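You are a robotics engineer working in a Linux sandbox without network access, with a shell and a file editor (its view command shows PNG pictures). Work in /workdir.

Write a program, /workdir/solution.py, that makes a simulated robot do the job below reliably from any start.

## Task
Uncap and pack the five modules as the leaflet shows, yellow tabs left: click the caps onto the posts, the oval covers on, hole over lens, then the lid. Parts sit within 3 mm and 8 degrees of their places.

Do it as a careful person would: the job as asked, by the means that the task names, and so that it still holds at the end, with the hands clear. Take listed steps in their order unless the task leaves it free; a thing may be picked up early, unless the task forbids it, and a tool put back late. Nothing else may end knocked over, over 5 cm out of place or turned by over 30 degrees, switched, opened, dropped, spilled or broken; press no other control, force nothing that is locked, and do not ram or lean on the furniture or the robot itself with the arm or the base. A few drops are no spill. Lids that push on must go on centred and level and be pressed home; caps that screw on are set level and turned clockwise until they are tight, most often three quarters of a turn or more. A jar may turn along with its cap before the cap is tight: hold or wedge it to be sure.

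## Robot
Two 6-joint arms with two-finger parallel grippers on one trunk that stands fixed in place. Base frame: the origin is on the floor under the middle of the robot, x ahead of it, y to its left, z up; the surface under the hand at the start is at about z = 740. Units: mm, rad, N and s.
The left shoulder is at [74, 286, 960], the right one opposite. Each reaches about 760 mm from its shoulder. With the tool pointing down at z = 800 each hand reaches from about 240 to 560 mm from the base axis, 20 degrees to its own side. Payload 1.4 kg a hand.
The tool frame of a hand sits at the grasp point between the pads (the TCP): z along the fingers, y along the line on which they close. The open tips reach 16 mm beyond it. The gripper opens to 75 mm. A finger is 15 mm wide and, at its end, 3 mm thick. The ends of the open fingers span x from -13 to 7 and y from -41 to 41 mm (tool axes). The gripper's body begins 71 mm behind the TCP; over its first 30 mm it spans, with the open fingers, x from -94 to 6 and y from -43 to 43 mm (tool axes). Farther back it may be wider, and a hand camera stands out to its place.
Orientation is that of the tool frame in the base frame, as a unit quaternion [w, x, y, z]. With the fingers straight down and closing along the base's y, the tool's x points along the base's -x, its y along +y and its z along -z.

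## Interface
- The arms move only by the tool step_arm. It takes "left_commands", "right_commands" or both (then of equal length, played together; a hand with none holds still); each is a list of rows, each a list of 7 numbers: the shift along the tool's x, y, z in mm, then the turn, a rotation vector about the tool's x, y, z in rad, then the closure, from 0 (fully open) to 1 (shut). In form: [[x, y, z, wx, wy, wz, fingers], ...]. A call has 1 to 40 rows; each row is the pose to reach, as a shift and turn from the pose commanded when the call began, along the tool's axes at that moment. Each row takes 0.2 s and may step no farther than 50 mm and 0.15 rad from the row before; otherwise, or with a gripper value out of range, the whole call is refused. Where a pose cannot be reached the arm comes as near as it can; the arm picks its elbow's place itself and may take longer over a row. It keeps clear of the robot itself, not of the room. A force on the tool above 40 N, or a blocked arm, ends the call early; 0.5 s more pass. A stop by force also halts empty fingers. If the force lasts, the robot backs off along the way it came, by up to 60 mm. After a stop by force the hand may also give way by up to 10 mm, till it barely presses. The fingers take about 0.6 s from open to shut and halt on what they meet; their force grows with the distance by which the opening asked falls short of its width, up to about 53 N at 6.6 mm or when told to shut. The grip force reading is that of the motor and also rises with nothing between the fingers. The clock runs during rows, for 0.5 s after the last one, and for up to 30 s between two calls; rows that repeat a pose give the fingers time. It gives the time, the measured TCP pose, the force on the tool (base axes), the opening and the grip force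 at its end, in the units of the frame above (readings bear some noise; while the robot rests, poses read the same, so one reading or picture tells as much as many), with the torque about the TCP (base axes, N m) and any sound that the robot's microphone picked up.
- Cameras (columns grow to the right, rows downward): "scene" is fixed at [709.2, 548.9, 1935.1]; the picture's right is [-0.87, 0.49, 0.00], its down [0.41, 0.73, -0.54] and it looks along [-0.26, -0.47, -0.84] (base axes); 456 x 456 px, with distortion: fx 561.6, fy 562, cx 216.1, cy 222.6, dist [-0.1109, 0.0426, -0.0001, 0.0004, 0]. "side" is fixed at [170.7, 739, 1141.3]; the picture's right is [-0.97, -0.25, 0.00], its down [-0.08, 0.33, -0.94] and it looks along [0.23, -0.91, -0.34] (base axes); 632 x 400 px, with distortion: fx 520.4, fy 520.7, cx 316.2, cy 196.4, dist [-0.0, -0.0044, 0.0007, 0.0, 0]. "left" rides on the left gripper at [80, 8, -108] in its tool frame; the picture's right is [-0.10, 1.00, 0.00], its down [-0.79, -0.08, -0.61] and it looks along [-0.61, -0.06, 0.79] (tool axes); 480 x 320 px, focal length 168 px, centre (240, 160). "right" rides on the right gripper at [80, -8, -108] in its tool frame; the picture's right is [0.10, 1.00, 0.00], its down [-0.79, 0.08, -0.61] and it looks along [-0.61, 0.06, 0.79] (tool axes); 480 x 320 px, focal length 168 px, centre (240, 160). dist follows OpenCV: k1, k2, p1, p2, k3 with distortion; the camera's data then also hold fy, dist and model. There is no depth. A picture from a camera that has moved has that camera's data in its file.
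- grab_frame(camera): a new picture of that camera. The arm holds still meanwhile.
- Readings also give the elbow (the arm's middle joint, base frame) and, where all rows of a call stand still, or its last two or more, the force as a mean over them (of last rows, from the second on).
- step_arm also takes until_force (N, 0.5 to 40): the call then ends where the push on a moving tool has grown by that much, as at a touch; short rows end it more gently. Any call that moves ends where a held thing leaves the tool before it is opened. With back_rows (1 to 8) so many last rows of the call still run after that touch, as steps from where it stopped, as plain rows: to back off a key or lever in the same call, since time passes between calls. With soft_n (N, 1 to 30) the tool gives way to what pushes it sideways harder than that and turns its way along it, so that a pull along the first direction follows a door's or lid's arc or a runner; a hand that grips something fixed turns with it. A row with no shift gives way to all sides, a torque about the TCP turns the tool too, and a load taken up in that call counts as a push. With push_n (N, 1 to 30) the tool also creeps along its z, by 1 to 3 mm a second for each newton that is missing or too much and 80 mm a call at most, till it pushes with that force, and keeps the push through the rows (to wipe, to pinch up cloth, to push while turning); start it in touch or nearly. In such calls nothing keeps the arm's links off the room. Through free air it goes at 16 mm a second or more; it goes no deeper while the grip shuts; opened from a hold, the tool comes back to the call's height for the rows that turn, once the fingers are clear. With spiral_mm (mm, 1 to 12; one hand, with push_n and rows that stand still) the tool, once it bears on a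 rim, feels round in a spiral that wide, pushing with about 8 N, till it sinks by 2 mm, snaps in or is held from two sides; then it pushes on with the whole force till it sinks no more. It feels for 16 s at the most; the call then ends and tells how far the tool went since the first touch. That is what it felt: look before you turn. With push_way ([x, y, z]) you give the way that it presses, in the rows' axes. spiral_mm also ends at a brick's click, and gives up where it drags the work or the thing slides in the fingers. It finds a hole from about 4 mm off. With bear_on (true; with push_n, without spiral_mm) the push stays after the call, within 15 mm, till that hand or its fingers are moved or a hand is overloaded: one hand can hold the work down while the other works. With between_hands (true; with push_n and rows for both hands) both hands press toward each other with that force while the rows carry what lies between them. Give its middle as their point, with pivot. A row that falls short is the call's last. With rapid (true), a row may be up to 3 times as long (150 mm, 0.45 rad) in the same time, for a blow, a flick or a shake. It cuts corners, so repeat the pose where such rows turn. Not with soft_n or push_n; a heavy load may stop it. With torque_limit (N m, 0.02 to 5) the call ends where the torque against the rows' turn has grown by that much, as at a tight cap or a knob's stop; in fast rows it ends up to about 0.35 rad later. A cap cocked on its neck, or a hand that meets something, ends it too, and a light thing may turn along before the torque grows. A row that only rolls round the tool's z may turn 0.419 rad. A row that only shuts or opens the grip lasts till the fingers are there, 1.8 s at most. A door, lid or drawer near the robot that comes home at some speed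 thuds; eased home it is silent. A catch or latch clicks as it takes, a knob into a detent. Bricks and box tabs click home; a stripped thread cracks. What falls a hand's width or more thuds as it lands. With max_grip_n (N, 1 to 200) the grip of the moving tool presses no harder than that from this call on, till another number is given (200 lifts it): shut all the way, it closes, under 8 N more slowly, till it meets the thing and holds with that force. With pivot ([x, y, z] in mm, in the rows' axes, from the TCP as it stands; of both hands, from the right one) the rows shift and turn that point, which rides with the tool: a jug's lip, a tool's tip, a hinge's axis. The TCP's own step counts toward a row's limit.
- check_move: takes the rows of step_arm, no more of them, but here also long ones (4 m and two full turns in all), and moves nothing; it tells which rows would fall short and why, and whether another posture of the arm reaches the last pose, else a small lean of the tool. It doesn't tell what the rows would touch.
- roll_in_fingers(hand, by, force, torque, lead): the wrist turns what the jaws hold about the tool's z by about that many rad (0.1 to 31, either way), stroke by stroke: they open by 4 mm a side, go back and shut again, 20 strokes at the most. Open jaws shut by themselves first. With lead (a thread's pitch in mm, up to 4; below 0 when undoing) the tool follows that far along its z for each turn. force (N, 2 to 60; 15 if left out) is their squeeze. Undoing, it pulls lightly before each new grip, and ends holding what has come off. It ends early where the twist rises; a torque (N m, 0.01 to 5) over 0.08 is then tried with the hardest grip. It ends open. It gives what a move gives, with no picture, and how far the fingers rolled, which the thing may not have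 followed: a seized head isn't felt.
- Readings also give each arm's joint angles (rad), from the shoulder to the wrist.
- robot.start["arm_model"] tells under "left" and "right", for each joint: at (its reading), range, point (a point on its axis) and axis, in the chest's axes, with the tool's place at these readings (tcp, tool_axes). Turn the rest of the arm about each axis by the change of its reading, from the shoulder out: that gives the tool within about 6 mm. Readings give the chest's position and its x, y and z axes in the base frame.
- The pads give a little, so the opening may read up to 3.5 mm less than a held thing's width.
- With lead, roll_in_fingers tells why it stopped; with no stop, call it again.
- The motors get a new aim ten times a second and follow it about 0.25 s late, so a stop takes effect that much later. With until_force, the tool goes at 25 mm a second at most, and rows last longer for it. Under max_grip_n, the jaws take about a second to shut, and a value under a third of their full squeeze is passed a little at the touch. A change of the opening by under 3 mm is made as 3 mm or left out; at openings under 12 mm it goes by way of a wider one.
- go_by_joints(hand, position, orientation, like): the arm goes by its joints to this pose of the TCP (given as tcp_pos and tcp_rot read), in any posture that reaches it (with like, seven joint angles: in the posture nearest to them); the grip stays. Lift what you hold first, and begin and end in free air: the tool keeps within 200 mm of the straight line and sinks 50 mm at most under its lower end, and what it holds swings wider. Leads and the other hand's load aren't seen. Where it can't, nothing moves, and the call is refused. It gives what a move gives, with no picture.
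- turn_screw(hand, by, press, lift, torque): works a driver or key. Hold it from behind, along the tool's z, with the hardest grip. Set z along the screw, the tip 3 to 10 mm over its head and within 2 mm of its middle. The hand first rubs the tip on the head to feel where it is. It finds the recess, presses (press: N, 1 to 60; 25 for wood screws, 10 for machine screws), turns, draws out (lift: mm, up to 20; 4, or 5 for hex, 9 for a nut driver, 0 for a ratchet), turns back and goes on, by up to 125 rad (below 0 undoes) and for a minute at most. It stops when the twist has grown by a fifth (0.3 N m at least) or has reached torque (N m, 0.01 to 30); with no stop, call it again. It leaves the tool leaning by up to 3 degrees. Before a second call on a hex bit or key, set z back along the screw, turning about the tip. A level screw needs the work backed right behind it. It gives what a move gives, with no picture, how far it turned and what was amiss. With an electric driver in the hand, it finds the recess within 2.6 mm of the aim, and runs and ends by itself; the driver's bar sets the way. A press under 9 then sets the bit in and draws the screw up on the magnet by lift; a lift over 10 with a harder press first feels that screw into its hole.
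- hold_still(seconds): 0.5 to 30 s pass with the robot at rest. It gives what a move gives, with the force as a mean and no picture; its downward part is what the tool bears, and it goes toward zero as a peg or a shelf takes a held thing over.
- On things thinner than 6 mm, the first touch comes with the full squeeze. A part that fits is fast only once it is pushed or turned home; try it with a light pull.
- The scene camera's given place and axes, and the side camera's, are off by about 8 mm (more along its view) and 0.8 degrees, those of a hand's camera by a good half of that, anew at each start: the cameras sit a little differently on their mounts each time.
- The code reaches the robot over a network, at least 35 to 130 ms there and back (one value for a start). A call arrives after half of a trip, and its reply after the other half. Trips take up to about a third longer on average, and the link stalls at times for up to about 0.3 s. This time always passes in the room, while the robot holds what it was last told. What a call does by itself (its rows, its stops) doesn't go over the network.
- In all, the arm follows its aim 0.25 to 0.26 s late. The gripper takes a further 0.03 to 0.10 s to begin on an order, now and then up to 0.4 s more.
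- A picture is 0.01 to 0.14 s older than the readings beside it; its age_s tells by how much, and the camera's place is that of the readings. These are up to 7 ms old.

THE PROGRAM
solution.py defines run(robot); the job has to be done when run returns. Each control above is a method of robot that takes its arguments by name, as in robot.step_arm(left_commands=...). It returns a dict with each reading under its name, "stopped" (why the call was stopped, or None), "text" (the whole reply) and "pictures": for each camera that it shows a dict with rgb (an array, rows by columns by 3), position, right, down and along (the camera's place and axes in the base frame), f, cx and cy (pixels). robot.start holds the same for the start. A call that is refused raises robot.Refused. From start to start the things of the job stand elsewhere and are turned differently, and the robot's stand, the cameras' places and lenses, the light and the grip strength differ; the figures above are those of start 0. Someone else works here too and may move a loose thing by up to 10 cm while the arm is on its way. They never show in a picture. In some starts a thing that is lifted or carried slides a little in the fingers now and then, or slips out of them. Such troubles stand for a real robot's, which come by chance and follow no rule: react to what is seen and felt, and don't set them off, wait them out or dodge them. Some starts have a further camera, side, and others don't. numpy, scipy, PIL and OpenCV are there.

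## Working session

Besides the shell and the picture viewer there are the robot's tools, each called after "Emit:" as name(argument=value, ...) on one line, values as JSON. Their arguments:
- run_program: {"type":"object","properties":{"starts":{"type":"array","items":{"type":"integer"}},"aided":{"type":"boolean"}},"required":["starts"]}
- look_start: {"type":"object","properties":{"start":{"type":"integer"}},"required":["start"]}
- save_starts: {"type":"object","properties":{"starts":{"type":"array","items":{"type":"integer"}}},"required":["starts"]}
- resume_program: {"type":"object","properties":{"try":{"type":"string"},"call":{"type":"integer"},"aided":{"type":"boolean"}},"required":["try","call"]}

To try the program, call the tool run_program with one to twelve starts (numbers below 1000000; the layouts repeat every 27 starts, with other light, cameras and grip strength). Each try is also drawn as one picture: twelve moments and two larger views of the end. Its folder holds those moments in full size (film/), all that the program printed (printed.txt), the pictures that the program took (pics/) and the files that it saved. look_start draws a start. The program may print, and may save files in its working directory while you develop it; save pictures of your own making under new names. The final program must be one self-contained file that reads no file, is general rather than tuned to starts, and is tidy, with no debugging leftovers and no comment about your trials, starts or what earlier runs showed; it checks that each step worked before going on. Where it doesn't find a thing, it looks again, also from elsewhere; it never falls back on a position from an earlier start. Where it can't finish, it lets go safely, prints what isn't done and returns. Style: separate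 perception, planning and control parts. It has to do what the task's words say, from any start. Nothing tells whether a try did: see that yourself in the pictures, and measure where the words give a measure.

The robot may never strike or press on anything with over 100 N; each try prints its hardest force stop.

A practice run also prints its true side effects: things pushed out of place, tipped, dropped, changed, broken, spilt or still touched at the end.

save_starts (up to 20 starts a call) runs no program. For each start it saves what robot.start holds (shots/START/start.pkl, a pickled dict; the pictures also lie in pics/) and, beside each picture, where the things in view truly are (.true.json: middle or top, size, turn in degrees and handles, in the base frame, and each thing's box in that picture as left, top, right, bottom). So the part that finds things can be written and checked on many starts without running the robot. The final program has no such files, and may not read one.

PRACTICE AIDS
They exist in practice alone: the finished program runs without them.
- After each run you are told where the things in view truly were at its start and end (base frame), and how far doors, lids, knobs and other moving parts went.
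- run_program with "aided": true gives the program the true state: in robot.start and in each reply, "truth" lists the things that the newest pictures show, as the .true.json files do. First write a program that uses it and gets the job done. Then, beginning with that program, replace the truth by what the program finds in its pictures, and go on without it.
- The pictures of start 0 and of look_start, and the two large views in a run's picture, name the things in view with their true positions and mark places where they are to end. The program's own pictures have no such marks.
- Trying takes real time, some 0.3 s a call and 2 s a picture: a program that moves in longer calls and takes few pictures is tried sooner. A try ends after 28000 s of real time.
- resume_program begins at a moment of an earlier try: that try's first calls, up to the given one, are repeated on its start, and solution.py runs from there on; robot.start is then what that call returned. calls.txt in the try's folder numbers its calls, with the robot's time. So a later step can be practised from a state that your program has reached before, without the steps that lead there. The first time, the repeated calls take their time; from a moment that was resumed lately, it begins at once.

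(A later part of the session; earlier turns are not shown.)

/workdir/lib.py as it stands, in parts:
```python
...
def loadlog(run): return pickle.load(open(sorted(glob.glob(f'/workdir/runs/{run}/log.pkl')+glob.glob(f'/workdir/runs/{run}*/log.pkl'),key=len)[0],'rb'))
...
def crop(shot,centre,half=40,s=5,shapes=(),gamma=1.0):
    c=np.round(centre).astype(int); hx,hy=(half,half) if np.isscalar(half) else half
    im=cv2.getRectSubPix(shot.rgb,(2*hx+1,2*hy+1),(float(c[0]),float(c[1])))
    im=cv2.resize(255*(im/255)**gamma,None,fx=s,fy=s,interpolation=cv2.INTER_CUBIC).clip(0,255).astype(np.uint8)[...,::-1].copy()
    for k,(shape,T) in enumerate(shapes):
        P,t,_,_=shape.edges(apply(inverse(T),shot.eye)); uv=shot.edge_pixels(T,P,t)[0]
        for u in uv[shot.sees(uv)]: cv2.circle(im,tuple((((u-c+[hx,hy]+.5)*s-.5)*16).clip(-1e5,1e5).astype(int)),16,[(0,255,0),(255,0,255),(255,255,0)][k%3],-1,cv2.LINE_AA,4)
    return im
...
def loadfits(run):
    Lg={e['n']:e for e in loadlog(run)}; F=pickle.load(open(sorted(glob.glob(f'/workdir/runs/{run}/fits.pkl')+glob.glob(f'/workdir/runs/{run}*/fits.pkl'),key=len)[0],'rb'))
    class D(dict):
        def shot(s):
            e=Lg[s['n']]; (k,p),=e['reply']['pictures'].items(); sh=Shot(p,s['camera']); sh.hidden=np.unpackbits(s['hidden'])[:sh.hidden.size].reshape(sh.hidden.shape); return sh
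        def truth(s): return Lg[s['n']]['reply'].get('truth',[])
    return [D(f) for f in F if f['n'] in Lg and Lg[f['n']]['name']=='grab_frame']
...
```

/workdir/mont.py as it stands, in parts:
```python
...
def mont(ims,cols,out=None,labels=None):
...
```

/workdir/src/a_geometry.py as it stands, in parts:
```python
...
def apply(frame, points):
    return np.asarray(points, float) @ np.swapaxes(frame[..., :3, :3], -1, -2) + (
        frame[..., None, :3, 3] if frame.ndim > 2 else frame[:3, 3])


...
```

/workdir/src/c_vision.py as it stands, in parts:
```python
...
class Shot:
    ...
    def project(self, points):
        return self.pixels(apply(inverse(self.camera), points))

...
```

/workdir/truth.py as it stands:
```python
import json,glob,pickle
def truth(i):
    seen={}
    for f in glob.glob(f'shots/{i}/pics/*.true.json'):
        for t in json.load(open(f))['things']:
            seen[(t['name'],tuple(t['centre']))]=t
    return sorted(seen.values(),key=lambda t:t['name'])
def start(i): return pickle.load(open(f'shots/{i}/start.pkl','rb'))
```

Emit:
run_program(starts=[3,6,274,275,279], aided=true)

```text
start 3: the program ran to its end; ended at 2676 s after 1811 calls; force stops 0; side effects: none; picture: runs/042_start3/film.png
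truly, at the start (base frame, mm): blister strip middle [239.0, -15.0, 746.0], turned 120.0 degrees; sample module middle [375.0, 360.0, 758.0], turned -58.0 degrees; sample module middle [365.0, 255.0, 758.0], turned -153.0 degrees; sample module middle [310.0, 311.0, 758.0], turned 17.0 degrees; sample module middle [253.0, 366.0, 758.0], turned -113.0 degrees; sample module middle [243.0, 260.0, 758.0], turned 67.0 degrees; round transport cap middle [375.0, 360.0, 765.0], turned -58.0 degrees; oval face cover middle [410.0, -260.0, 753.0], turned -169.0 degrees; round transport cap middle [365.0, 255.0, 765.0], turned -153.0 degrees; oval face cover middle [402.0, -346.0, 753.0], turned 55.0 degrees; round transport cap middle [310.0, 311.0, 765.0], turned 17.0 degrees; oval face cover middle [471.0, -319.0, 753.0], turned 167.0 degrees; round transport cap middle [253.0, 366.0, 765.0], turned -113.0 degrees; oval face cover middle [305.0, -333.0, 745.0], turned 123.0 degrees; round transport cap middle [243.0, 260.0, 765.0], turned 67.0 degrees; oval face cover middle [460.0, -477.0, 745.0], turned 21.0 degrees
truly, at the end (base frame, mm): blister strip middle [345.0, -20.0, 756.0], turned -90.0 degrees; sample module middle [344.0, 13.0, 761.0], turned -92.0 degrees; sample module middle [344.0, -54.0, 761.0], turned -91.0 degrees; sample module middle [344.0, -88.0, 761.0], turned -91.0 degrees; sample module middle [344.0, 47.0, 761.0], turned -92.0 degrees; sample module middle [345.0, -20.0, 761.0], turned -89.0 degrees; round transport cap middle [420.0, -20.0, 767.0], turned 179.0 degrees; oval face cover middle [344.0, 13.0, 768.0], turned -90.0 degrees; round transport cap middle [420.0, -65.0, 767.0], turned 60.0 degrees; oval face cover middle [344.0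, -88.0, 768.0], turned -92.0 degrees; round transport cap middle [420.0, 70.0, 767.0], turned 89.0 degrees; oval face cover middle [344.0, 47.0, 768.0], turned -90.0 degrees; round transport cap middle [420.0, 25.0, 767.0], turned 83.0 degrees; oval face cover middle [344.0, -54.0, 768.0], turned -91.0 degrees; round transport cap middle [420.0, -110.0, 767.0], turned -71.0 degrees; oval face cover middle [345.0, -20.0, 768.0], turned -90.0 degrees
All five modules are packed.
calls 1811 cpu 197

start 6: the program ran to its end; ended at 3125 s after 2336 calls; force stops 0; side effects: none; picture: runs/042_start6/film.png
truly, at the start (base frame, mm): blister strip middle [308.0, -359.0, 746.0], turned -97.0 degrees; sample module middle [437.0, 296.0, 758.0], turned -65.0 degrees; sample module middle [414.0, 194.0, 758.0], turned -160.0 degrees; sample module middle [367.0, 255.0, 758.0], turned 10.0 degrees; sample module middle [317.0, 317.0, 758.0], turned -120.0 degrees; sample module middle [294.0, 213.0, 758.0], turned 60.0 degrees; round transport cap middle [437.0, 296.0, 765.0], turned -65.0 degrees; oval face cover middle [547.0, -251.0, 745.0], turned 74.0 degrees; round transport cap middle [414.0, 194.0, 765.0], turned -160.0 degrees; oval face cover middle [567.0, -168.0, 745.0], turned 174.0 degrees; round transport cap middle [367.0, 255.0, 765.0], turned 10.0 degrees; oval face cover middle [553.0, -327.0, 745.0], turned 79.0 degrees; round transport cap middle [317.0, 317.0, 765.0], turned -120.0 degrees; oval face cover middle [394.0, -364.0, 753.0], turned -136.0 degrees; round transport cap middle [294.0, 213.0, 765.0], turned 60.0 degrees; oval face cover middle [640.0, -329.0, 745.0], turned 10.0 degrees
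truly, at the end (base frame, mm): blister strip middle [345.0, -70.0, 756.0], turned -90.0 degrees; sample module middle [344.0, -72.0, 761.0], turned -89.0 degrees; sample module middle [345.0, -37.0, 761.0], turned -92.0 degrees; sample module middle [345.0, -105.0, 761.0], turned -93.0 degrees; sample module middle [345.0, -139.0, 761.0], turned -92.0 degrees; sample module middle [344.0, -3.0, 761.0], turned -92.0 degrees; round transport cap middle [420.0, -70.0, 767.0], turned 151.0 degrees; oval face cover middle [345.0, -37.0, 768.0], turned -90.0 degrees; round transport cap middle [420.0, -160.0, 767.0], turned 121.0 degrees; oval face cover middle [345.0, -105.0, 768.0], turned -92.0 degrees; round transport cap middle [420.0, -25.0, 767.0], turned -134.0 degrees; oval face cover middle [344.0, -3.0, 768.0], turned -91.0 degrees; round transport cap middle [420.0, 20.0, 767.0], turned -94.0 degrees; oval face cover middle [345.0, -139.0, 768.0], turned -91.0 degrees; round transport cap middle [420.0, -115.0, 767.0], turned 73.0 degrees; oval face cover middle [344.0, -72.0, 768.0], turned -90.0 degrees
All five modules are packed.
calls 2336 cpu 222

start 274: the program ran to its end; ended at 265 s after 125 calls; force stops 0; side effects: none; picture: runs/042_start274/film.png
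truly, at the start (base frame, mm): blister strip middle [359.0, -368.0, 746.0], turned -88.0 degrees; sample module middle [517.0, 262.0, 758.0], turned -59.0 degrees; sample module middle [506.0, 157.0, 758.0], turned -154.0 degrees; sample module middle [452.0, 213.0, 758.0], turned 16.0 degrees; sample module middle [396.0, 269.0, 758.0], turned -114.0 degrees; sample module middle [384.0, 163.0, 758.0], turned 66.0 degrees; round transport cap middle [517.0, 262.0, 765.0], turned -59.0 degrees; oval face cover middle [597.0, -386.0, 745.0], turned 95.0 degrees; round transport cap middle [506.0, 157.0, 765.0], turned -154.0 degrees; oval face cover middle [449.0, -404.0, 753.0], turned -108.0 degrees; round transport cap middle [452.0, 213.0, 765.0], turned 16.0 degrees; oval face cover middle [524.0, -385.0, 753.0], turned 150.0 degrees; round transport cap middle [396.0, 269.0, 765.0], turned -114.0 degrees; oval face cover middle [504.0, -511.0, 753.0], turned -107.0 degrees; round transport cap middle [384.0, 163.0, 765.0], turned 66.0 degrees; oval face cover middle [351.0, -495.0, 745.0], turned -93.0 degrees
truly, at the end (base frame, mm): blister strip middle [396.0, -121.0, 756.0], turned 90.0 degrees; sample module middle [517.0, 262.0, 758.0], turned -59.0 degrees; sample module middle [506.0, 157.0, 758.0], turned -154.0 degrees; sample module middle [452.0, 213.0, 758.0], turned 16.0 degrees; sample module middle [396.0, 269.0, 758.0], turned -114.0 degrees; sample module middle [384.0, 163.0, 758.0], turned 66.0 degrees; round transport cap middle [517.0, 262.0, 765.0], turned -59.0 degrees; oval face cover middle [597.0, -386.0, 745.0], turned 95.0 degrees; round transport cap middle [506.0, 157.0, 765.0], turned -154.0 degrees; oval face cover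 middle [449.0, -404.0, 753.0], turned -108.0 degrees; round transport cap middle [452.0, 213.0, 765.0], turned 16.0 degrees; oval face cover middle [524.0, -385.0, 753.0], turned 150.0 degrees; round transport cap middle [396.0, 269.0, 765.0], turned -114.0 degrees; oval face cover middle [504.0, -511.0, 753.0], turned -107.0 degrees; round transport cap middle [384.0, 163.0, 765.0], turned 66.0 degrees; oval face cover middle [351.0, -495.0, 745.0], turned -93.0 degrees
Not done: 5 caps on the posts, 5 modules in the pockets, 5 covers on the modules
calls 125 cpu 61

start 275: the program ran to its end; ended at 278 s after 123 calls; force stops 0; side effects: none; picture: runs/042_start275/film.png
truly, at the start (base frame, mm): blister strip middle [356.0, -287.0, 746.0], turned -90.0 degrees; sample module middle [416.0, 344.0, 758.0], turned -50.0 degrees; sample module middle [420.0, 239.0, 758.0], turned -145.0 degrees; sample module middle [358.0, 286.0, 758.0], turned 25.0 degrees; sample module middle [294.0, 333.0, 758.0], turned -105.0 degrees; sample module middle [299.0, 226.0, 758.0], turned 75.0 degrees; round transport cap middle [416.0, 344.0, 765.0], turned -50.0 degrees; oval face cover middle [544.0, -48.0, 745.0], turned 6.0 degrees; round transport cap middle [420.0, 239.0, 765.0], turned -145.0 degrees; oval face cover middle [432.0, -285.0, 753.0], turned -1.0 degrees; round transport cap middle [358.0, 286.0, 765.0], turned 25.0 degrees; oval face cover middle [610.0, -281.0, 745.0], turned 162.0 degrees; round transport cap middle [294.0, 333.0, 765.0], turned -105.0 degrees; oval face cover middle [582.0, -379.0, 745.0], turned -127.0 degrees; round transport cap middle [299.0, 226.0, 765.0], turned 75.0 degrees; oval face cover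 middle [427.0, -385.0, 753.0], turned -151.0 degrees
truly, at the end (base frame, mm): blister strip middle [396.0, -20.0, 756.0], turned -90.0 degrees; sample module middle [416.0, 344.0, 758.0], turned -50.0 degrees; sample module middle [420.0, 239.0, 758.0], turned -145.0 degrees; sample module middle [358.0, 286.0, 758.0], turned 25.0 degrees; sample module middle [294.0, 333.0, 758.0], turned -105.0 degrees; sample module middle [299.0, 226.0, 758.0], turned 75.0 degrees; round transport cap middle [416.0, 344.0, 765.0], turned -50.0 degrees; oval face cover middle [544.0, -48.0, 745.0], turned 6.0 degrees; round transport cap middle [420.0, 239.0, 765.0], turned -145.0 degrees; oval face cover middle [432.0, -285.0, 753.0], turned -1.0 degrees; round transport cap middle [358.0, 286.0, 765.0], turned 25.0 degrees; oval face cover middle [610.0, -281.0, 745.0], turned 162.0 degrees; round transport cap middle [294.0, 333.0, 765.0], turned -105.0 degrees; oval face cover middle [582.0, -379.0, 745.0], turned -127.0 degrees; round transport cap middle [299.0, 226.0, 765.0], turned 75.0 degrees; oval face cover middle [427.0, -385.0, 753.0], turned -151.0 degrees
Not done: 5 caps on the posts, 5 modules in the pockets, 5 covers on the modules
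calls 123 cpu 61

start 279: the program ran to its end; ended at 306 s after 147 calls; force stops 0; side effects: none; picture: runs/042_start279/film.png
truly, at the start (base frame, mm): blister strip middle [293.0, -50.0, 746.0], turned -15.0 degrees; sample module middle [413.0, 482.0, 758.0], turned -41.0 degrees; sample module middle [433.0, 379.0, 758.0], turned -136.0 degrees; sample module middle [365.0, 416.0, 758.0], turned 34.0 degrees; sample module middle [294.0, 452.0, 758.0], turned -96.0 degrees; sample module middle [315.0, 347.0, 758.0], turned 84.0 degrees; round transport cap middle [413.0, 482.0, 765.0], turned -41.0 degrees; oval face cover middle [563.0, -24.0, 745.0], turned -170.0 degrees; round transport cap middle [433.0, 379.0, 765.0], turned -136.0 degrees; oval face cover middle [430.0, -189.0, 753.0], turned -169.0 degrees; round transport cap middle [365.0, 416.0, 765.0], turned 34.0 degrees; oval face cover middle [477.0, -186.0, 753.0], turned 24.0 degrees; round transport cap middle [294.0, 452.0, 765.0], turned -96.0 degrees; oval face cover middle [601.0, -191.0, 745.0], turned -158.0 degrees; round transport cap middle [315.0, 347.0, 765.0], turned 84.0 degrees; oval face cover middle [652.0, -233.0, 745.0], turned -56.0 degrees
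truly, at the end (base frame, mm): blister strip middle [395.0, 80.0, 756.0], turned -90.0 degrees; sample module middle [413.0, 482.0, 758.0], turned -41.0 degrees; sample module middle [433.0, 379.0, 758.0], turned -136.0 degrees; sample module middle [365.0, 416.0, 758.0], turned 34.0 degrees; sample module middle [294.0, 452.0, 758.0], turned -96.0 degrees; sample module middle [315.0, 347.0, 758.0], turned 84.0 degrees; round transport cap middle [413.0, 482.0, 765.0], turned -41.0 degrees; oval face cover middle [563.0, -24.0, 745.0], turned -170.0 degrees; round transport cap middle [433.0, 379.0, 765.0], turned -136.0 degrees; oval face cover middle [430.0, -189.0, 753.0], turned -169.0 degrees; round transport cap middle [365.0, 416.0, 765.0], turned 34.0 degrees; oval face cover middle [477.0, -186.0, 753.0], turned 24.0 degrees; round transport cap middle [294.0, 452.0, 765.0], turned -96.0 degrees; oval face cover middle [601.0, -191.0, 745.0], turned -158.0 degrees; round transport cap middle [315.0, 347.0, 765.0], turned 84.0 degrees; oval face cover middle [652.0, -233.0, 745.0], turned -56.0 degrees
Not done: 5 caps on the posts, 5 modules in the pockets, 5 covers on the modules
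calls 147 cpu 60
```

```bash
cd /workdir; cp -r src src_bak3; for s in 3 6 274 275 279; do echo == $s; n=$(grep -n "plan lid" runs/042_start$s/dev.txt | head -1 | cut -d: -f1); tail -n +$n runs/042_start$s/dev.txt | grep -v "plate \|checkpoint\|sight\|settled" | cut -c1-140 | sed 's/  */ /g'; done
```

```text
== 3
 plan lid right cost 2.3 final True lean 8 askew 0 open 60.8 [344.31 -20.44 755.48]
 1756 recognise lid [ 241.4 -357.2 740.2] yaw 91 
 closed 49.0 expected 51.3
 in hand 1 [-0.2 0.04 -0.09] [ 0.33 -0.08 -0.53] askew -0.0
 1772 held lid [ 246.6 -357.8 764.5] yaw 92 
 deliver lid 0 cost 0.0 True
 gauged [-2.5 0.19 0.58 0.29 0.62 -0.77] [0.12 0.13 0.35 0.01 0. 0. ]
 hovers [-0.21 0.25 7.77 0.07 -0.01 0.03]
 1797 inspect True 758.1 lid [346.1 -20.2 756.4] yaw -90 
 push 8 [-2.9 3.4 9.6] [342.69 -19.42 793.37] 0.0
 push 14 [-3.5 2.8 16. ] [342.62 -19.71 791.35] 0.0
 push 21 [-2.1 1.4 22.1] [343.12 -20.4 790.13] 0.0
 push 26 [-2.6 0.9 27.4] [342.86 -20.19 789.43] 0.0
 # 1807 step_arm None ['heard: snap']
 1810 inspect True 758.0 lid [344.5 -20.4 756.7] yaw -90 
== 6
 plan lid right cost 6.4 final True lean 23 askew 0 open 58.5 [344.21 -70.16 755.49]
 2298 recognise lid [ 222. -367.4 740.4] yaw 86 
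 closed 49.6 expected 49.5
 in hand 1 [1.14 0.22 0.49] [ 0.32 -1.24 0.28] askew 0.0
 2308 held lid [ 222.2 -364.3 765.7] yaw 87 
 deliver lid 0 cost 0.0 True
 gauged [-4.99 0.22 -0.74 0.7 -0.13 -0.19] [0.32 0.15 0.48 0.01 0. 0. ]
 hovers [0.1 0.24 7.66 0.03 0.02 0.07]
 2324 inspect True 759.3 lid [344.8 -68.4 756.8] yaw -90 
 push 8 [-1.3 0.9 12.2] [347.45 -67.16 792.77] 0.0
 # 2330 step_arm None ['heard: snap']
 push 14 [-0.1 -0.3 19.2] [347.17 -66.8 790.72] 0.0
 2335 inspect True 755.8 lid [343.7 -65.9 755.7] yaw -90 
== 274
 plan lid right cost 0.4 final True lean 0 askew 0 open 60.8 [ 393.96 -121.76 755.5 ]
 87 recognise lid [ 260.3 -342.6 740.4] yaw 107 
 closed 48.9 expected 53.3
 in hand 1 [-0.77 0.23 1.22] [0.56 0.98 1.17] askew 0.0
 97 held lid [ 261.5 -344.3 763.2] yaw 107 
 deliver lid 0 cost 0.0 True
 gauged [ 0.37 0.12 -2.66 -0.05 0.5 0.2 ] [0.1 0.13 0.6 0.01 0. 0. ]
 hovers [ 0.32 -0.47 8.72 -0.56 -0.33 0.11]
 116 inspect True 756.9 lid [ 395.4 -117.6 756.8] yaw -91 
 # 120 step_arm None ['heard: snap']
 push 8 [ 1. 0.1 13.9] [ 390.98 -122.22 791.66] 0.0
 124 inspect True 760.4 lid [ 392.9 -120.7 758.4] yaw -90 
== 275
 plan lid right cost 0.1 final True lean 8 askew -0 open 60.8 [394.53 -19.23 755.5 ]
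 84 recognise lid [ 280.3 -169.7 741.4] yaw 96 
 closed 49.0 expected 53.1
 in hand 1 [ 0.89 0.01 -0.32] [ 0.19 0.82 -0.82] askew -0.0
 93 held lid [ 281.2 -171.4 764.4] yaw 97 
 deliver lid 0 cost 0.0 True
 gauged [ 3.14 0.16 -2.71 -0.2 -0.95 -0.28] [0.13 0.13 0.61 0.01 0.01 0. ]
 hovers [ 0.05 0.19 7.55 -0.02 0.17 -0.13]
 108 inspect True 757.0 lid [396.5 -15.9 756.3] yaw 89 
 push 8 [-1.9 1.6 10.1] [393.52 -21.26 790.38] 0.0
 # 116 step_arm None ['heard: snap']
 push 14 [-2.2 1.8 16.2] [392.93 -21.05 787.99] 0.0
 122 inspect True 755.9 lid [395.9 -15.4 755.5] yaw 90 
== 279
 plan lid right cost 0.0 final True lean 8 askew -0 open 60.8 [393.66 80.1 755.48]
 102 recognise lid [ 298.4 -239.4 739.1] yaw 74 
 closed 49.0 expected 52.8
 in hand 1 [-0.54 0.22 0.15] [-0.4 -0.07 -0.8 ] askew -0.0
 112 held lid [ 301. -238. 760.8] yaw 75 
 deliver lid 0 cost 0.1 True
 gauged [ 0.69 -0.61 -0.13 0.55 -0.24 -0.15] [0.08 0.14 0.38 0.01 0. 0. ]
 hovers [-0.01 -0.34 8.88 -0.38 -0.23 -0.1 ]
 131 inspect True 756.3 lid [395.7 81.2 755.6] yaw 89 
 push 8 [-1.6 0.5 10.8] [391.7 79.3 792.16] 0.0
 # 139 step_arm None ['heard: snap']
 push 14 [-0.6 -1.6 19.7] [391.03 79.71 790.17] 0.0
 146 inspect True 756.2 lid [394.8 81.6 755.1] yaw 89 
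```

```bash
cd /workdir && cat > lidv.py <<'E'
from lib import *
import sys
ims=[];lab=[]
for run in sys.argv[1:]:
    ns=[int(l.split()[0]) for l in open(f'runs/{run}/dev.txt') if 'inspect' in l and ' lid ' in l]
    F=loadfits(run)
    for n in ns[-2:]:
        f=[f for f in F if f['n']==n and f['by']=='refine'][-1]; sh=f.shot()
        ims.append(crop(sh,sh.project(apply(f['pose'],[0,0,10])),(90,32),4,[],1.)); lab.append('%s %d'%(run[9:],n))
mont(ims,2,'v/a.png',lab)
E
python lidv.py 042_start3 042_start6 042_start274 042_start275 042_start279
```

```text
(no output)
```

View /workdir/v/a.png

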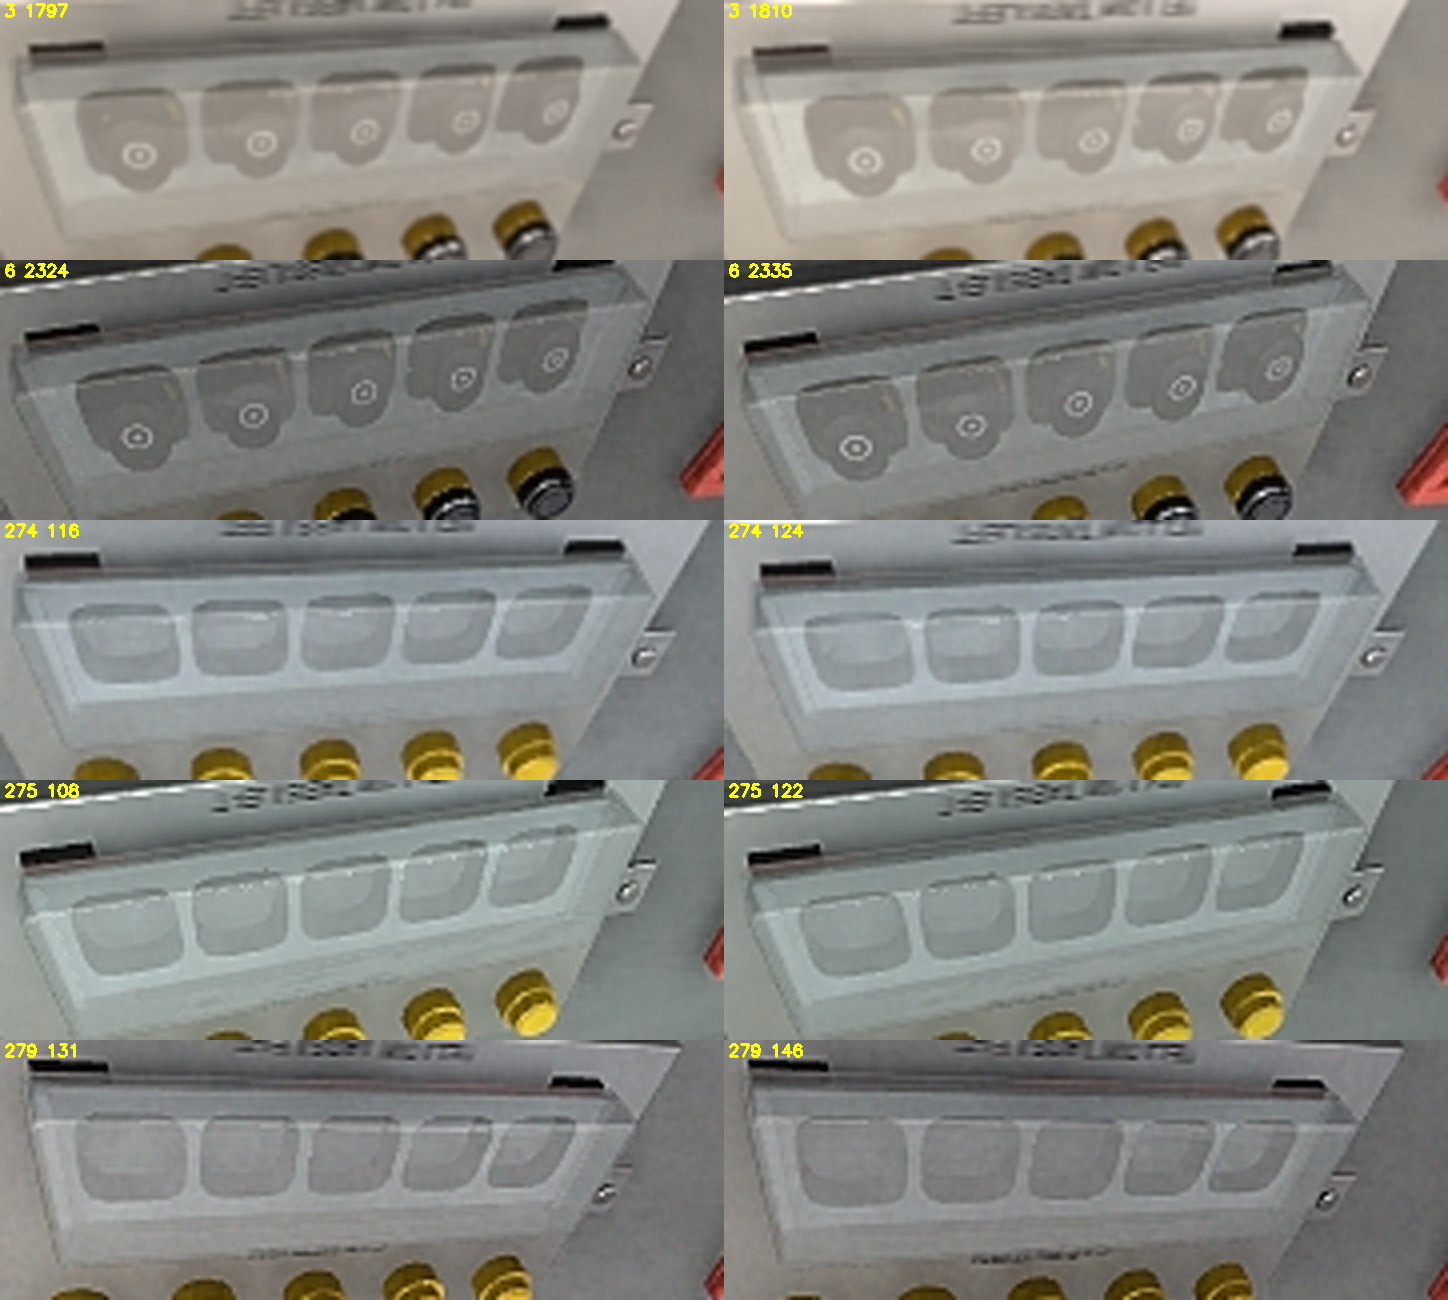

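```bash
cd /workdir && cat > t.py <<'E'
from lib import *
L=loadlog('042_start3')
for e in L:
    if 1799<=e['n']<=1809:
        a=e['arms']['right']; r=e['reply']
        print(e['n'],e['name'][:5],a['tool'][:3,3].round(1),'F',r.get('right_force'),r.get('heard'), r.get('time_s'))
E
python t.py; ls runs/042_start3/film | tr '\n' ' '; for s in 3 6; do echo == $s; grep "TROUBLE\|DIP\|DOWN" runs/042_start$s/dev.txt | cut -c1-130 | sed 's/  */ /g; s/true.*//; s/calls/c/' | awk '/TROUBLE/{print; next} /DIP/{n++; k=$2; next} /DOWN/{printf "%s:%d(%s) ", k, n, $NF; n=0}' ; echo; done
```

```text
1799 step_ [ 322.7 -444.1  899.4] F [-2.6, 3.1, -1.2] None 2652.4
1800 grab_ [ 322.7 -444.1  899.4] F None None None
1801 step_ [ 322.5 -444.3  899.5] F [-3.6, 0.9, 0.4] None 2654.8
1802 step_ [ 322.5 -444.3  899.5] F [-2.6, 2.0, -1.0] None 2656.3
1803 step_ [ 322.8 -444.5  899.7] F [-3.4, 0.9, -1.2] None 2657.7
1804 step_ [ 322.8 -444.5  899.7] F [-2.8, 1.3, -0.4] None 2659.2
1805 step_ [ 322.8 -444.6  899.8] F [-3.1, 2.6, -0.6] None 2660.6
1806 step_ [ 323.  -444.7  899.8] F [-2.6, 1.6, -1.3] None 2661.8
1807 step_ [ 323.  -444.7  899.8] F [-3.0, 1.4, -0.6] snap 2663.1
1808 step_ [ 323.2 -444.8  900. ] F [-2.2, 1.2, 0.5] None 2667.6
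1809 step_ [320.  -52.5 873.7] F [1.5, 1.5, -0.5] None 2672.0
00_0s.png 01_70s.png 02_168s.png 03_267s.png 04_417s.png 05_639s.png 06_976s.png 07_1205s.png 08_1484s.png 09_1824s.png 10_2242s.png 11_2676s.png == 3
blister:1(0) cap:1(1) cap:1(1) cap:2(1) cap:5(1) TROUBLE no cap is in sight
TROUBLE no cap is in sight
cap:1(1) module:1(0) TROUBLE the module is not where it was
TROUBLE the module is not where it was
module:1(0) module:2(0) module:1(0) module:1(0) TROUBLE the cover has shifted in the fingers
cover:1(1) cover:1(1) TROUBLE the cover finds no way into its seat
cover:13(1) cover:1(1) TROUBLE the cover finds no way into its seat
TROUBLE the cover finds no way into its seat
cover:21(1) 
== 6
blister:1(0) cap:1(1) cap:1(1) cap:10(1) cap:1(1) cap:1(1) module:1(0) module:2(0) TROUBLE the module is not where it was
module:1(0) module:1(0) TROUBLE the module does not show clearly
module:1(0) cover:1(1) cover:1(1) cover:6(1) cover:1(1) TROUBLE the right hand was stopped: stopped in row 6 (right hand): the held thing left the tool; the commanded pose is now the mea
TROUBLE the cover slipped out of the fingers
TROUBLE the cover finds no way into its seat
TROUBLE the cover finds no way into its seat
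TROUBLE the cover finds no way into its seat
TROUBLE the cover finds no way into its seat
TROUBLE the cover finds no way into its seat
TROUBLE the right hand was stopped: stopped in row 6 (right hand): the held thing left the tool; the commanded pose is now the mea
TROUBLE the cover slipped out of the fingers
cover:56(1) 
```

View /workdir/runs/042_start3/film.png

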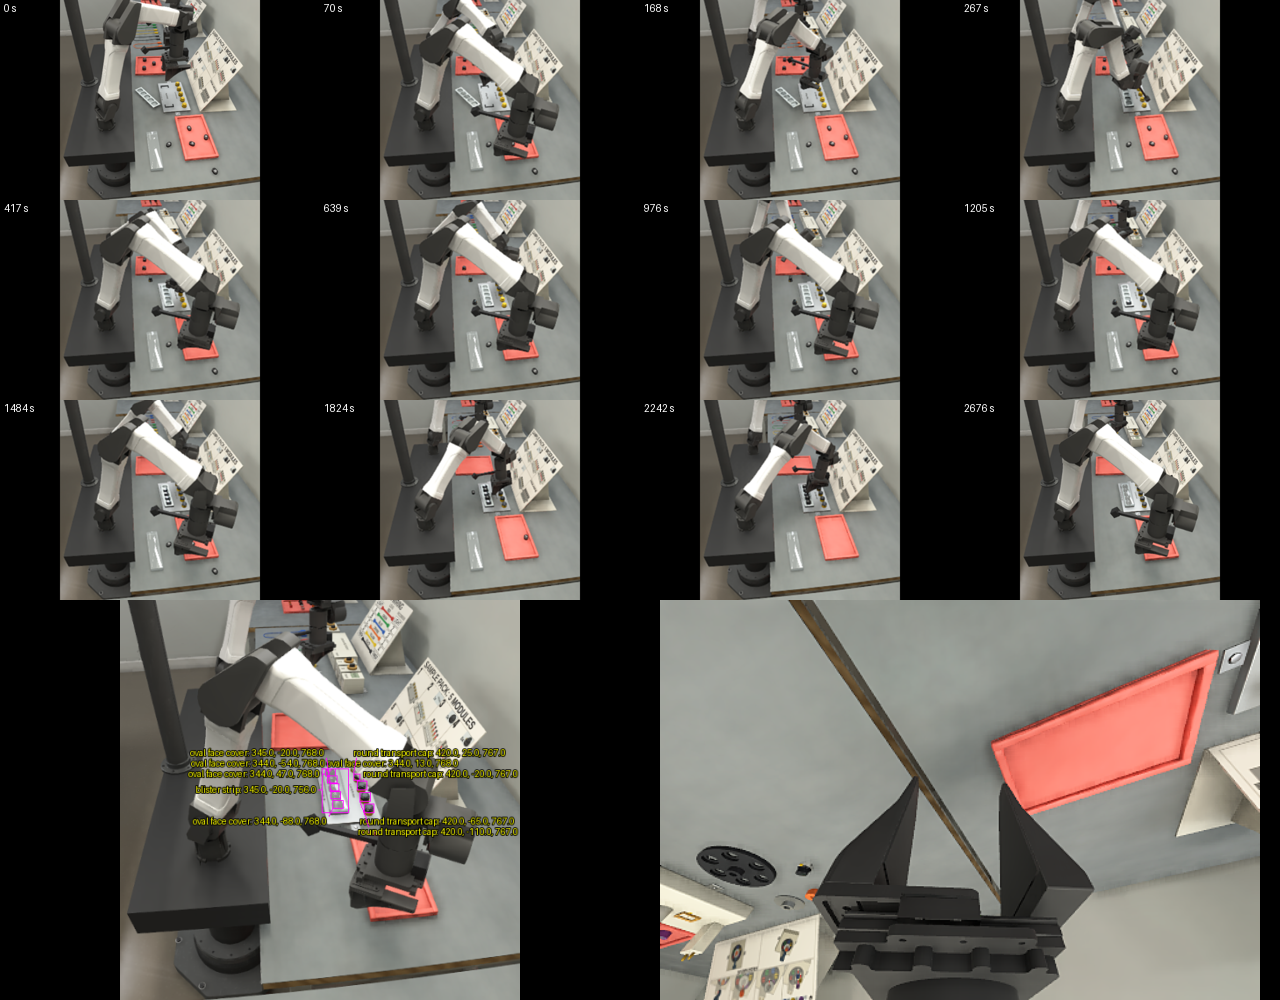

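```bash
cd /workdir && for s in 3 6; do echo == $s; grep "TROUBLE\|DIP cover\|DOWN cover\|plan cover\|foot \|deliver cover" runs/042_start$s/dev.txt | sed 's/  */ /g; s/calls/c/; s/DIP cover//; s/TROUBLE the/T/; s/\[ /[/g; s/tilt/t/; s/true//; s/yaw/y/' | cut -c1-125 | awk '/^ \[/{n++; if(n>4) next} !/^ \[/{n=0} {print}' | head -72; done
```

```text
== 3
TROUBLE no cap is in sight
TROUBLE no cap is in sight
T module is not where it was
T module is not where it was
 plan cover right cost 2.7 final True lean 0 askew -45 open 34.8 [344.31 -20.44 762.98]
 deliver cover 2 cost 0.3 True
 foot [1.07 0.17 -1.69] tips 3.8 [-1.5 -0.9 6. ]
T cover has shifted in the fingers
 plan cover right cost 0.3 final True lean 0 askew 0 open 29.1 [344.23 13.16 762.98]
 deliver cover 3 cost 0.4 True
 foot [0.93 0.14 -1.49] tips 3.8 [-0.3 0.1 7.6]
  [0. 0.] c 7 [0.8 -0.7 -5.9 -8.8 -0.5 -0.2] -4.0  [0 0 9] y -90 -92 t 10 0 mod [343 13 761]
 DOWN cover [-0.1 0.4 -1.3 0.8 0.4 -0.1] -1.2 1
 plan cover right cost 1.6 final True lean 0 askew 30 open 33.1 [344.31 -20.44 762.98]
 deliver cover 2 cost 0.3 False
 plan cover right cost 0.3 final True lean 0 askew 0 open 29.1 [344.4 -54.04 762.98]
 deliver cover 1 cost 0.3 True
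 foot [0.58 0.07 -0.89] tips 3.1 [0.8 -0.6 7.4]
  [0. 0.] c 12 [0.4 -0.4 -5.4 -9.6 -0.5 -0.2] -3.3  [1 0 9] y -91 -91 t 10 2 mod [343 -54 761]
 DOWN cover [-0.5 -0.1 -0.8 0.4 0.5 -0.1] -0.7 1
 plan cover right cost 1.5 final True lean 0 askew -30 open 33.1 [344.31 -20.44 762.98]
 deliver cover 2 cost 0.3 False
 plan cover right cost 0.3 final True lean 8 askew 0 open 29.1 [344.31 -20.44 762.98]
 deliver cover 2 cost 1.2 True
 foot [1.23 0.12 -1.47] tips 2.1 [-3.7 -3.2 5.6]
  [0. 0.] c 8 [-0.9 0.5 1. -9. -0.5 0.1] 3.0  [-1 0 16] y -88 -77 t 10 2 mod [343 -20 761]
  [0. 0.] c 24 [-1.5 1.4 1.4 -9.2 -0.2 -0.3] 3.4  [0 -1 17] y -89 -77 t 10 3 mod [343 -19 761]
  [1.6 -1.6] c 10 [-0.5 0.9 2. -9.7 -0.8 -0.5] 4.1  [-2 -1 17] y -89 -78 t 11 1 mod [343 -20 761]
  [-1.6 -1.6] c 15 [-1.5 1.4 1.5 -9.2 -0.4 0. ] 3.5  [-1 1 17] y -88 -78 t 10 2 mod [343 -20 761]
  [0. 1.6] c 16 [-0.8 0.4 1.4 -9.4 -0.3 0. ] 3.4  [-1 -1 16] y -88 -78 t 10 1 mod [343 -20 761]
  [1.6 1.6] c 7 [-0.5 0.6 1.5 -10.3 -0.7 -0.5] 3.7  [0 -1 16] y -88 -78 t 11 1 mod [343 -21 761]
  [-1.6 1.6] c 18 [-1.6 1.4 1.3 -9.4 -0.1 -0. ] 3.4  [0 1 16] y -88 -78 t 10 1 mod [343 -21 761]
  [0. -3.2] c 15 [-0.9 1.2 1.5 -10.4 -1. -0. ] 3.8  [-2 0 17] y -88 -78 t 11 1 mod [343 -21 761]
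  [3.2 0. ] c 17 [-1.4 1.2 1.8 -11.2 -1.7 -0.4] 4.2  [-1 -1 17] y -88 -78 t 12 2 mod [343 -21 761]
  [-3.2 0. ] c 10 [-1.2 1.3 1.7 -9.5 -0.5 -0.1] 3.7  [-1 1 16] y -88 -78 t 10 2 mod [343 -22 761]
T cover finds no way into its seat
 plan cover right cost 1.9 final True lean 8 askew 0 open 24.1 [344.15 46.76 762.98]
 deliver cover 4 cost 0.3 False
 plan cover left cost 0.3 final True lean 0 askew 0 open 29.1 [344.15 46.76 762.98]
 deliver cover 4 cost 1.1 True
 foot [1.24 -0.07 -1.98] tips 2.6 [-0.8 -0.2 6.9]
  [0. 0.] c 10 [0.2 0.9 0.9 -9.6 0.4 0.2] 3.0  [1 1 10] y -90 -89 t 11 2 mod [342 47 762]
  [0. 0.] c 14 [-1.3 -1.7 -3.7 -10.4 1. -0.1] -1.4  [0 0 9] y -90 -88 t 12 3 mod [342 47 762]
  [1.6 -1.6] c 15 [-0.7 -0.2 -5.1 -10.4 1. 0.1] -2.9  [0 0 9] y -90 -93 t 12 1 mod [343 46 761]
 DOWN cover [0.4 0.1 -0.6 0.6 -0.3 -0.2] -0.5 1
 plan cover right cost 0.3 final True lean 0 askew 0 open 29.1 [344.48 -87.64 762.98]
 deliver cover 0 cost 0.6 True
 foot [0.71 0.06 -1.11] tips 2.8 [-0.3 -1.1 10.2]
  [0. 0.] c 26 [1.9 -1.6 -5.3 -9.9 -0.7 -0.4] -3.1  [0 0 9] y -91 -92 t 11 1 mod [343 -89 761]
 DOWN cover [-1.4 1.4 -1.3 1.2 0.5 -0.1] -1.0 1
 plan cover right cost 0.6 final True lean 0 askew 0 open 29.1 [344.31 -20.44 762.98]
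 deliver cover 2 cost 1.1 True
 foot [1.55 0.15 -2.42] tips 3.9 [-0.6 -2.3 11. ]
  [0. 0.] c 41 [0.3 -0.8 0.9 -8.8 0.1 -0.1] 2.8  [-4 -1 16] y -90 -78 t 10 1 mod [343 -22 761]
  [0. 0.] c 9 [0.4 0.8 0.9 -9.8 -0.6 -0.3] 3.1  [-2 -1 17] y -91 -79 t 11 1 mod [343 -22 761]
  [1.6 -1.6] c 9 [0.1 0.7 1.3 -10.2 -1.2 -0.4] 3.5  [-3 -1 17] y -90 -80 t 12 1 mod [343 -22 761]
  [-1.6 -1.6] c 7 [-0.7 0.6 1.3 -9.3 -0.4 -0.1] 3.3  [-2 0 16] y -90 -80 t 11 1 mod [343 -22 761]
  [0. 1.6] c 12 [-1.3 1.5 0.9 -9.4 -0.3 -0.3] 2.9  [0 0 16] y -90 -80 t 11 1 mod [343 -22 761]
  [1.6 1.6] c 5 [-1.4 1.9 0.3 -9.9 -0.8 -0.7] 2.4  [1 0 12] y -90 -80 t 12 4 mod [342 -23 762]
  [-1.6 1.6] c 8 [-0.6 -0. 0.9 -10.7 -1.3 -0.8] 3.2  [0 0 17] y -90 -83 t 12 1 mod [343 -22 761]
  [0. -3.2] c 14 [-1.3 1.4 0.8 -8.8 -0. -0.3] 2.7  [-2 0 16] y -90 -82 t 11 1 mod [343 -22 761]
  [3.2 0. ] c 14 [-0.4 -0.2 0.7 -9.5 -0.6 -0.4] 2.8  [-1 -2 16] y -90 -82 t 11 1 mod [343 -22 761]
  [-3.2 0. ] c 12 [-0.7 0.7 0.5 -9. -0.1 -0.1] 2.5  [0 1 16] y -90 -83 t 11 1 mod [343 -22 761]
T cover finds no way into its seat
 plan cover right cost 0.7 final True lean 0 askew 0 open 29.1 [344.31 -20.44 762.98]
 deliver cover 2 cost 1.5 True
 foot [0.84 0.08 -1.27] tips 2.2 [-0.3 -1.3 7.4]
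  [0. 0.] c 7 [-0.9 0.9 1.4 -9.1 -0.2 -0.4] 3.4  [0 0 16] y -90 -82 t 10 1 mod [343 -22 761]
  [0. 0.] c 7 [-0.5 0.8 1. -9.7 -0.8 -0.5] 3.1  [1 -1 16] y -90 -82 t 10 1 mod [342 -22 761]
  [1.6 -1.6] c 12 [-0.8 0.1 2.1 -10.5 -1.3 -0.4] 4.4  [-2 -1 17] y -90 -81 t 11 1 mod [343 -22 761]
  [-1.6 -1.6] c 28 [0.1 -0.1 1.2 -9.2 -0.2 0.3] 3.2  [-3 -1 16] y -89 -81 t 10 1 mod [343 -22 761]
  [0. 1.6] c 9 [-0.4 -0.7 1.5 -9.7 -0.7 0. ] 3.6  [-1 -1 16] y -89 -80 t 10 1 mod [343 -22 761]
== 6
T module is not where it was
T module does not show clearly
 plan cover right cost 0.3 final True lean 0 askew 0 open 29.1 [344.19 -137.36 762.99]
 deliver cover 0 cost 0.4 True
 foot [0.73 0.09 -1.08] tips 3.3 [-2. 0.1 6.7]
  [0. 0.] c 14 [1.3 -2.6 -4.5 -10.7 -0.9 -0.3] -2.2  [0 0 10] y -90 -93 t 12 1 mod [343 -138 761]
 DOWN cover [-0.9 2.4 -1.5 1.3 0.2 -0.5] -1.2 1
 plan cover right cost 3.1 final True lean 0 askew -45 open 34.8 [344.22 -36.56 762.99]
 deliver cover 3 cost 1.0 True
 foot [-0.45 -0.09 0.95] tips 2.2 [-2.8 -2. 3. ]
  [0. 0.] c 38 [1.1 -1.1 -4.8 -9.2 -1.5 0.1] -2.8  [1 0 10] y -89 -91 t 10 3 mod [342 -37 762]
 DOWN cover [-0.6 2.1 -2.1 0.7 -0.3 -0.1] -1.9 1
 plan cover right cost 0.7 final False lean 8 askew 0 open 29.1 [275. -220. 740.]
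 deliver cover 1 cost 0.5 False
 plan cover right cost 0.6 final True lean 0 askew 0 open 29.1 [344.22 -2.96 762.99]
 deliver cover 4 cost 0.7 True
 foot [-0.09 -0.02 0.14] tips 1.9 [-2.5 -1.9 7. ]
  [0. 0.] c 46 [0.2 0.6 -2.5 -8.6 -1.1 0.2] -0.6  [1 0 13] y -90 -88 t 10 0 mod [343 -2 761]
  [0. 0.] c 25 [1.1 -1. -3.4 -9.8 -1.5 0. ] -1.3  [0 0 11] y -90 -92 t 11 2 mod [343 -3 762]
  [1.6 -1.6] c 15 [0.8 -0.2 -3.9 -10.9 -2.2 0.1] -1.6  [1 0 10] y -89 -95 t 12 3 mod [342 -2 762]
  [-1.6 -1.6] c 17 [-0.8 1.1 0.5 -9.4 -0.6 0.3] 2.6  [0 1 16] y -89 -89 t 10 1 mod [343 -2 761]
  [0. 1.6] c 14 [1.4 -1.8 -3.8 -10.7 -1.6 -0.1] -1.5  [1 -1 11] y -90 -92 t 12 3 mod [342 -3 762]
  [1.6 1.6] c 18 [1.1 -1.4 -5.9 -11.3 -2.2 -0.1] -3.5  [0 0 9] y -90 -93 t 12 1 mod [343 -3 761]
 DOWN cover [0.1 3.1 -2.3 1.4 -0.2 -0.3] -2.0 1
 plan cover right cost 1.2 final True lean 0 askew 0 open 29.1 [344.2 -103.76 762.99]
 deliver cover 1 cost 0.2 True
 foot [1.2 0.16 -1.88] tips 4.7 [-1.6 -0.8 9.5]
  [0. 0.] c 17 [1.2 -1.8 -5. -10.9 -0.8 -0.1] -2.6  [0 0 9] y -91 -93 t 11 0 mod [343 -104 761]
 DOWN cover [-1.2 2.3 -1.1 1.2 0.2 -0.1] -0.8 1
 plan cover right cost 5.8 final True lean 38 askew -45 open 34.8 [344.21 -70.16 762.99]
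T right hand was stopped: stopped in row 6 (right hand): the held thing left the tool; the commanded pose is now the measured
T cover slipped out of the fingers
 plan cover right cost 3.9 final True lean 38 askew 0 open 29.1 [344.21 -70.16 762.99]
 deliver cover 2 cost 0.8 False
 plan cover right cost 0.8 final True lean 8 askew 0 open 29.1 [344.21 -70.16 762.99]
 deliver cover 2 cost 1.6 True
 foot [0.94 0.09 -1.1 ] tips 1.9 [-2.5 -1.8 8.1]
  [0. 0.] c 21 [-0.5 0.2 1.1 -9.3 -0.2 -0.3] 3.1  [-2 -1 16] y -91 -72 t 8 2 mod [343 -71 761]
  [0. 0.] c 9 [-0.3 -0.2 0.9 -9.2 -0.3 0.5] 2.9  [-2 -2 16] y -90 -72 t 8 2 mod [343 -71 761]
  [1.6 -1.6] c 8 [-0.4 1.1 1.2 -10.1 -0.6 0.3] 3.4  [-3 -3 16] y -90 -72 t 9 1 mod [343 -71 761]
  [-1.6 -1.6] c 11 [-1.1 1.1 1. -9.5 -0.3 0. ] 3.1  [-2 0 16] y -90 -72 t 9 2 mod [343 -72 761]
  [0. 1.6] c 9 [-1.4 1.6 1.3 -9.5 -0.3 0.6] 3.4  [0 -2 16] y -90 -72 t 9 3 mod [343 -71 761]
  [1.6 1.6] c 18 [-1.1 2.4 0.8 -9.7 -0.6 -0. ] 2.9  [1 -1 16] y -90 -73 t 9 2 mod [343 -72 761]
  [-1.6 1.6] c 12 [-0.6 0.8 1.2 -10.5 -1.2 -0. ] 3.5  [-1 -1 16] y -90 -70 t 10 2 mod [343 -71 761]
  [0. -3.2] c 8 [-1.1 1. 1.3 -10.2 -0.3 -0.1] 3.6  [-4 -1 16] y -90 -70 t 9 1 mod [343 -71 761]
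  [3.2 0. ] c 6 [-0.8 0.6 1.5 -11. -0.8 -0.6] 3.9  [-3 -3 16] y -90 -70 t 10 1 mod [343 -71 761]
  [-3.2 0. ] c 18 [-1.8 2.7 1. -9.3 -0.1 0.1] 3.0  [-1 0 16] y -90 -70 t 8 2 mod [343 -71 761]
T cover finds no way into its seat
 plan cover right cost 1.1 final True lean 0 askew 0 open 29.1 [344.21 -70.16 762.99]
 deliver cover 2 cost 0.9 True
 foot [2.7 0.34 -4.49] tips 8.1 [-0.6 -0.2 11.2]
  [0. 0.] c 5 [-0.7 0.2 -0. -8.9 0.1 0.6] 1.9  [-3 -2 16] y -89 -70 t 9 1 mod [343 -71 761]
  [0. 0.] c 9 [-0.6 0.5 1.2 -8.8 -0.2 0.3] 3.1  [-3 -2 16] y -89 -70 t 10 1 mod [343 -71 761]
  [1.6 -1.6] c 14 [-0.7 0.2 1.2 -9.2 -0.8 -0.1] 3.2  [-4 -2 16] y -89 -70 t 10 1 mod [343 -72 761]
  [-1.6 -1.6] c 5 [-1.3 1.6 1.5 -9.5 0.3 -0.2] 3.6  [-3 -2 16] y -89 -71 t 10 1 mod [343 -71 761]
  [0. 1.6] c 15 [0.2 -0.5 0.5 -8.2 -0.4 0.4] 2.3  [-3 -2 16] y -88 -71 t 7 1 mod [343 -72 761]
  [1.6 1.6] c 5 [-1.1 0.6 2.1 -9.4 -0.2 0.4] 4.1  [-1 -1 16] y -88 -71 t 9 1 mod [343 -72 761]
  [-1.6 1.6] c 8 [-0.6 1. 1.9 -8.8 -0.3 -0.1] 3.8  [-1 -1 16] y -89 -71 t 9 1 mod [343 -72 761]
  [0. -3.2] c 16 [-0.8 1. 2.9 -9.3 -1. -0.2] 4.9  [-4 -1 16] y -88 -71 t 10 0 mod [343 -72 761]
  [3.2 0. ] c 5 [-1.1 1.7 2.5 -9.7 0.6 -0.1] 4.6  [-1 -2 16] y -88 -72 t 10 1 mod [343 -72 761]
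  [-3.2 0. ] c 22 [-0.4 0.5 2.2 -9.1 -0.4 -0.2] 4.2  [-2 -1 16] y -88 -72 t 10 1 mod [343 -72 761]
T cover finds no way into its seat
 plan cover right cost 1.4 final True lean 0 askew 0 open 29.1 [344.21 -70.16 762.99]
 deliver cover 2 cost 1.8 True
 foot [0.96 0.1 -1.52] tips 3.0 [-2. -1.8 11.7]
  [0. 0.] c 11 [-0.9 0.9 1.3 -8.8 -0.1 -0. ] 3.2  [-2 -1 16] y -91 -73 t 9 2 mod [343 -72 761]
  [0. 0.] c 26 [-0.8 0.3 1.4 -9.4 -0.1 0.6] 3.4  [-3 -1 16] y -90 -73 t 10 1 mod [343 -72 761]
  [1.6 -1.6] c 24 [-0.4 1.2 1.2 -9.4 -0.2 -0.2] 3.2  [-2 -2 16] y -91 -73 t 10 1 mod [343 -72 761]
  [-1.6 -1.6] c 13 [-1.1 1. 1.3 -10.1 -0.8 0.1] 3.5  [-3 -1 16] y -91 -74 t 11 1 mod [343 -72 761]
  [0. 1.6] c 10 [-0.7 1. 1.4 -10.6 -1.2 -0.2] 3.7  [-1 -1 17] y -91 -74 t 11 1 mod [343 -72 761]
  [1.6 1.6] c 9 [-0.4 0.3 1.7 -11. -1.6 -0.2] 4.0  [-1 -2 17] y -91 -75 t 12 1 mod [343 -72 761]
  [-1.6 1.6] c 6 [-0.4 0.3 1.2 -9.7 -0.6 -0.2] 3.3  [-2 -1 16] y -91 -76 t 10 1 mod [343 -72 761]
```

```bash
cd /workdir && cat > t.py <<'E'
from lib import *
import sys
for run,xy in (('042_start3',(344,-20)),('042_start6',(344,-70))):
    L=loadlog(run); last=None; print(run)
    for e in L:
        T=[t for t in e['reply'].get('truth',[]) if t['name'].startswith('sample') and np.hypot(*(np.array(t['centre'][:2])-xy))<8 and t['centre'][2]<790]
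        if T:
            t=T[0]; cur=(t['yaw'],t['tilt'],t['centre'][2])
            if last is None or abs(cur[0]-last[0])>2 or abs(cur[1]-last[1])>2 or abs(cur[2]-last[2])>2:
                a=min(e['arms'].values(),key=lambda a:np.linalg.norm(a['tool'][:2,3]-xy))
                print(e['n'],t['centre'],t['yaw'],t['tilt'],'tool',a['tool'][:3,3].round(0),'w',a['width']); last=cur
        if e['n']>(1250 if '3' in run[-1] else 1500): break
E
python t.py
```

```text
042_start3
769 [346.0, -23.0, 780.0] -87.0 3 tool [346. -23. 799.] w 13.3
774 [343.0, -20.0, 771.0] -87.0 3 tool [343. -20. 790.] w 13.3
776 [343.0, -19.0, 774.0] -87.0 3 tool [343. -20. 793.] w 13.3
778 [346.0, -23.0, 778.0] -87.0 3 tool [347. -23. 797.] w 13.3
781 [343.0, -19.0, 769.0] -88.0 4 tool [343. -20. 788.] w 13.3
783 [343.0, -19.0, 762.0] -88.0 3 tool [343. -20. 781.] w 13.3
787 [343.0, -19.0, 761.0] -88.0 0 tool [343. -20. 780.] w 22.3
907 [343.0, -20.0, 761.0] -77.0 1 tool [343. -21. 791.] w 17.1
042_start6
825 [342.0, -70.0, 787.0] -71.0 2 tool [341. -71. 807.] w 14.7
827 [343.0, -71.0, 774.0] -71.0 1 tool [341. -71. 794.] w 14.7
829 [346.0, -74.0, 777.0] -71.0 2 tool [344. -74. 797.] w 14.7
833 [343.0, -68.0, 768.0] -71.0 1 tool [341. -69. 788.] w 14.7
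835 [344.0, -70.0, 762.0] -71.0 1 tool [342. -70. 781.] w 14.7
```

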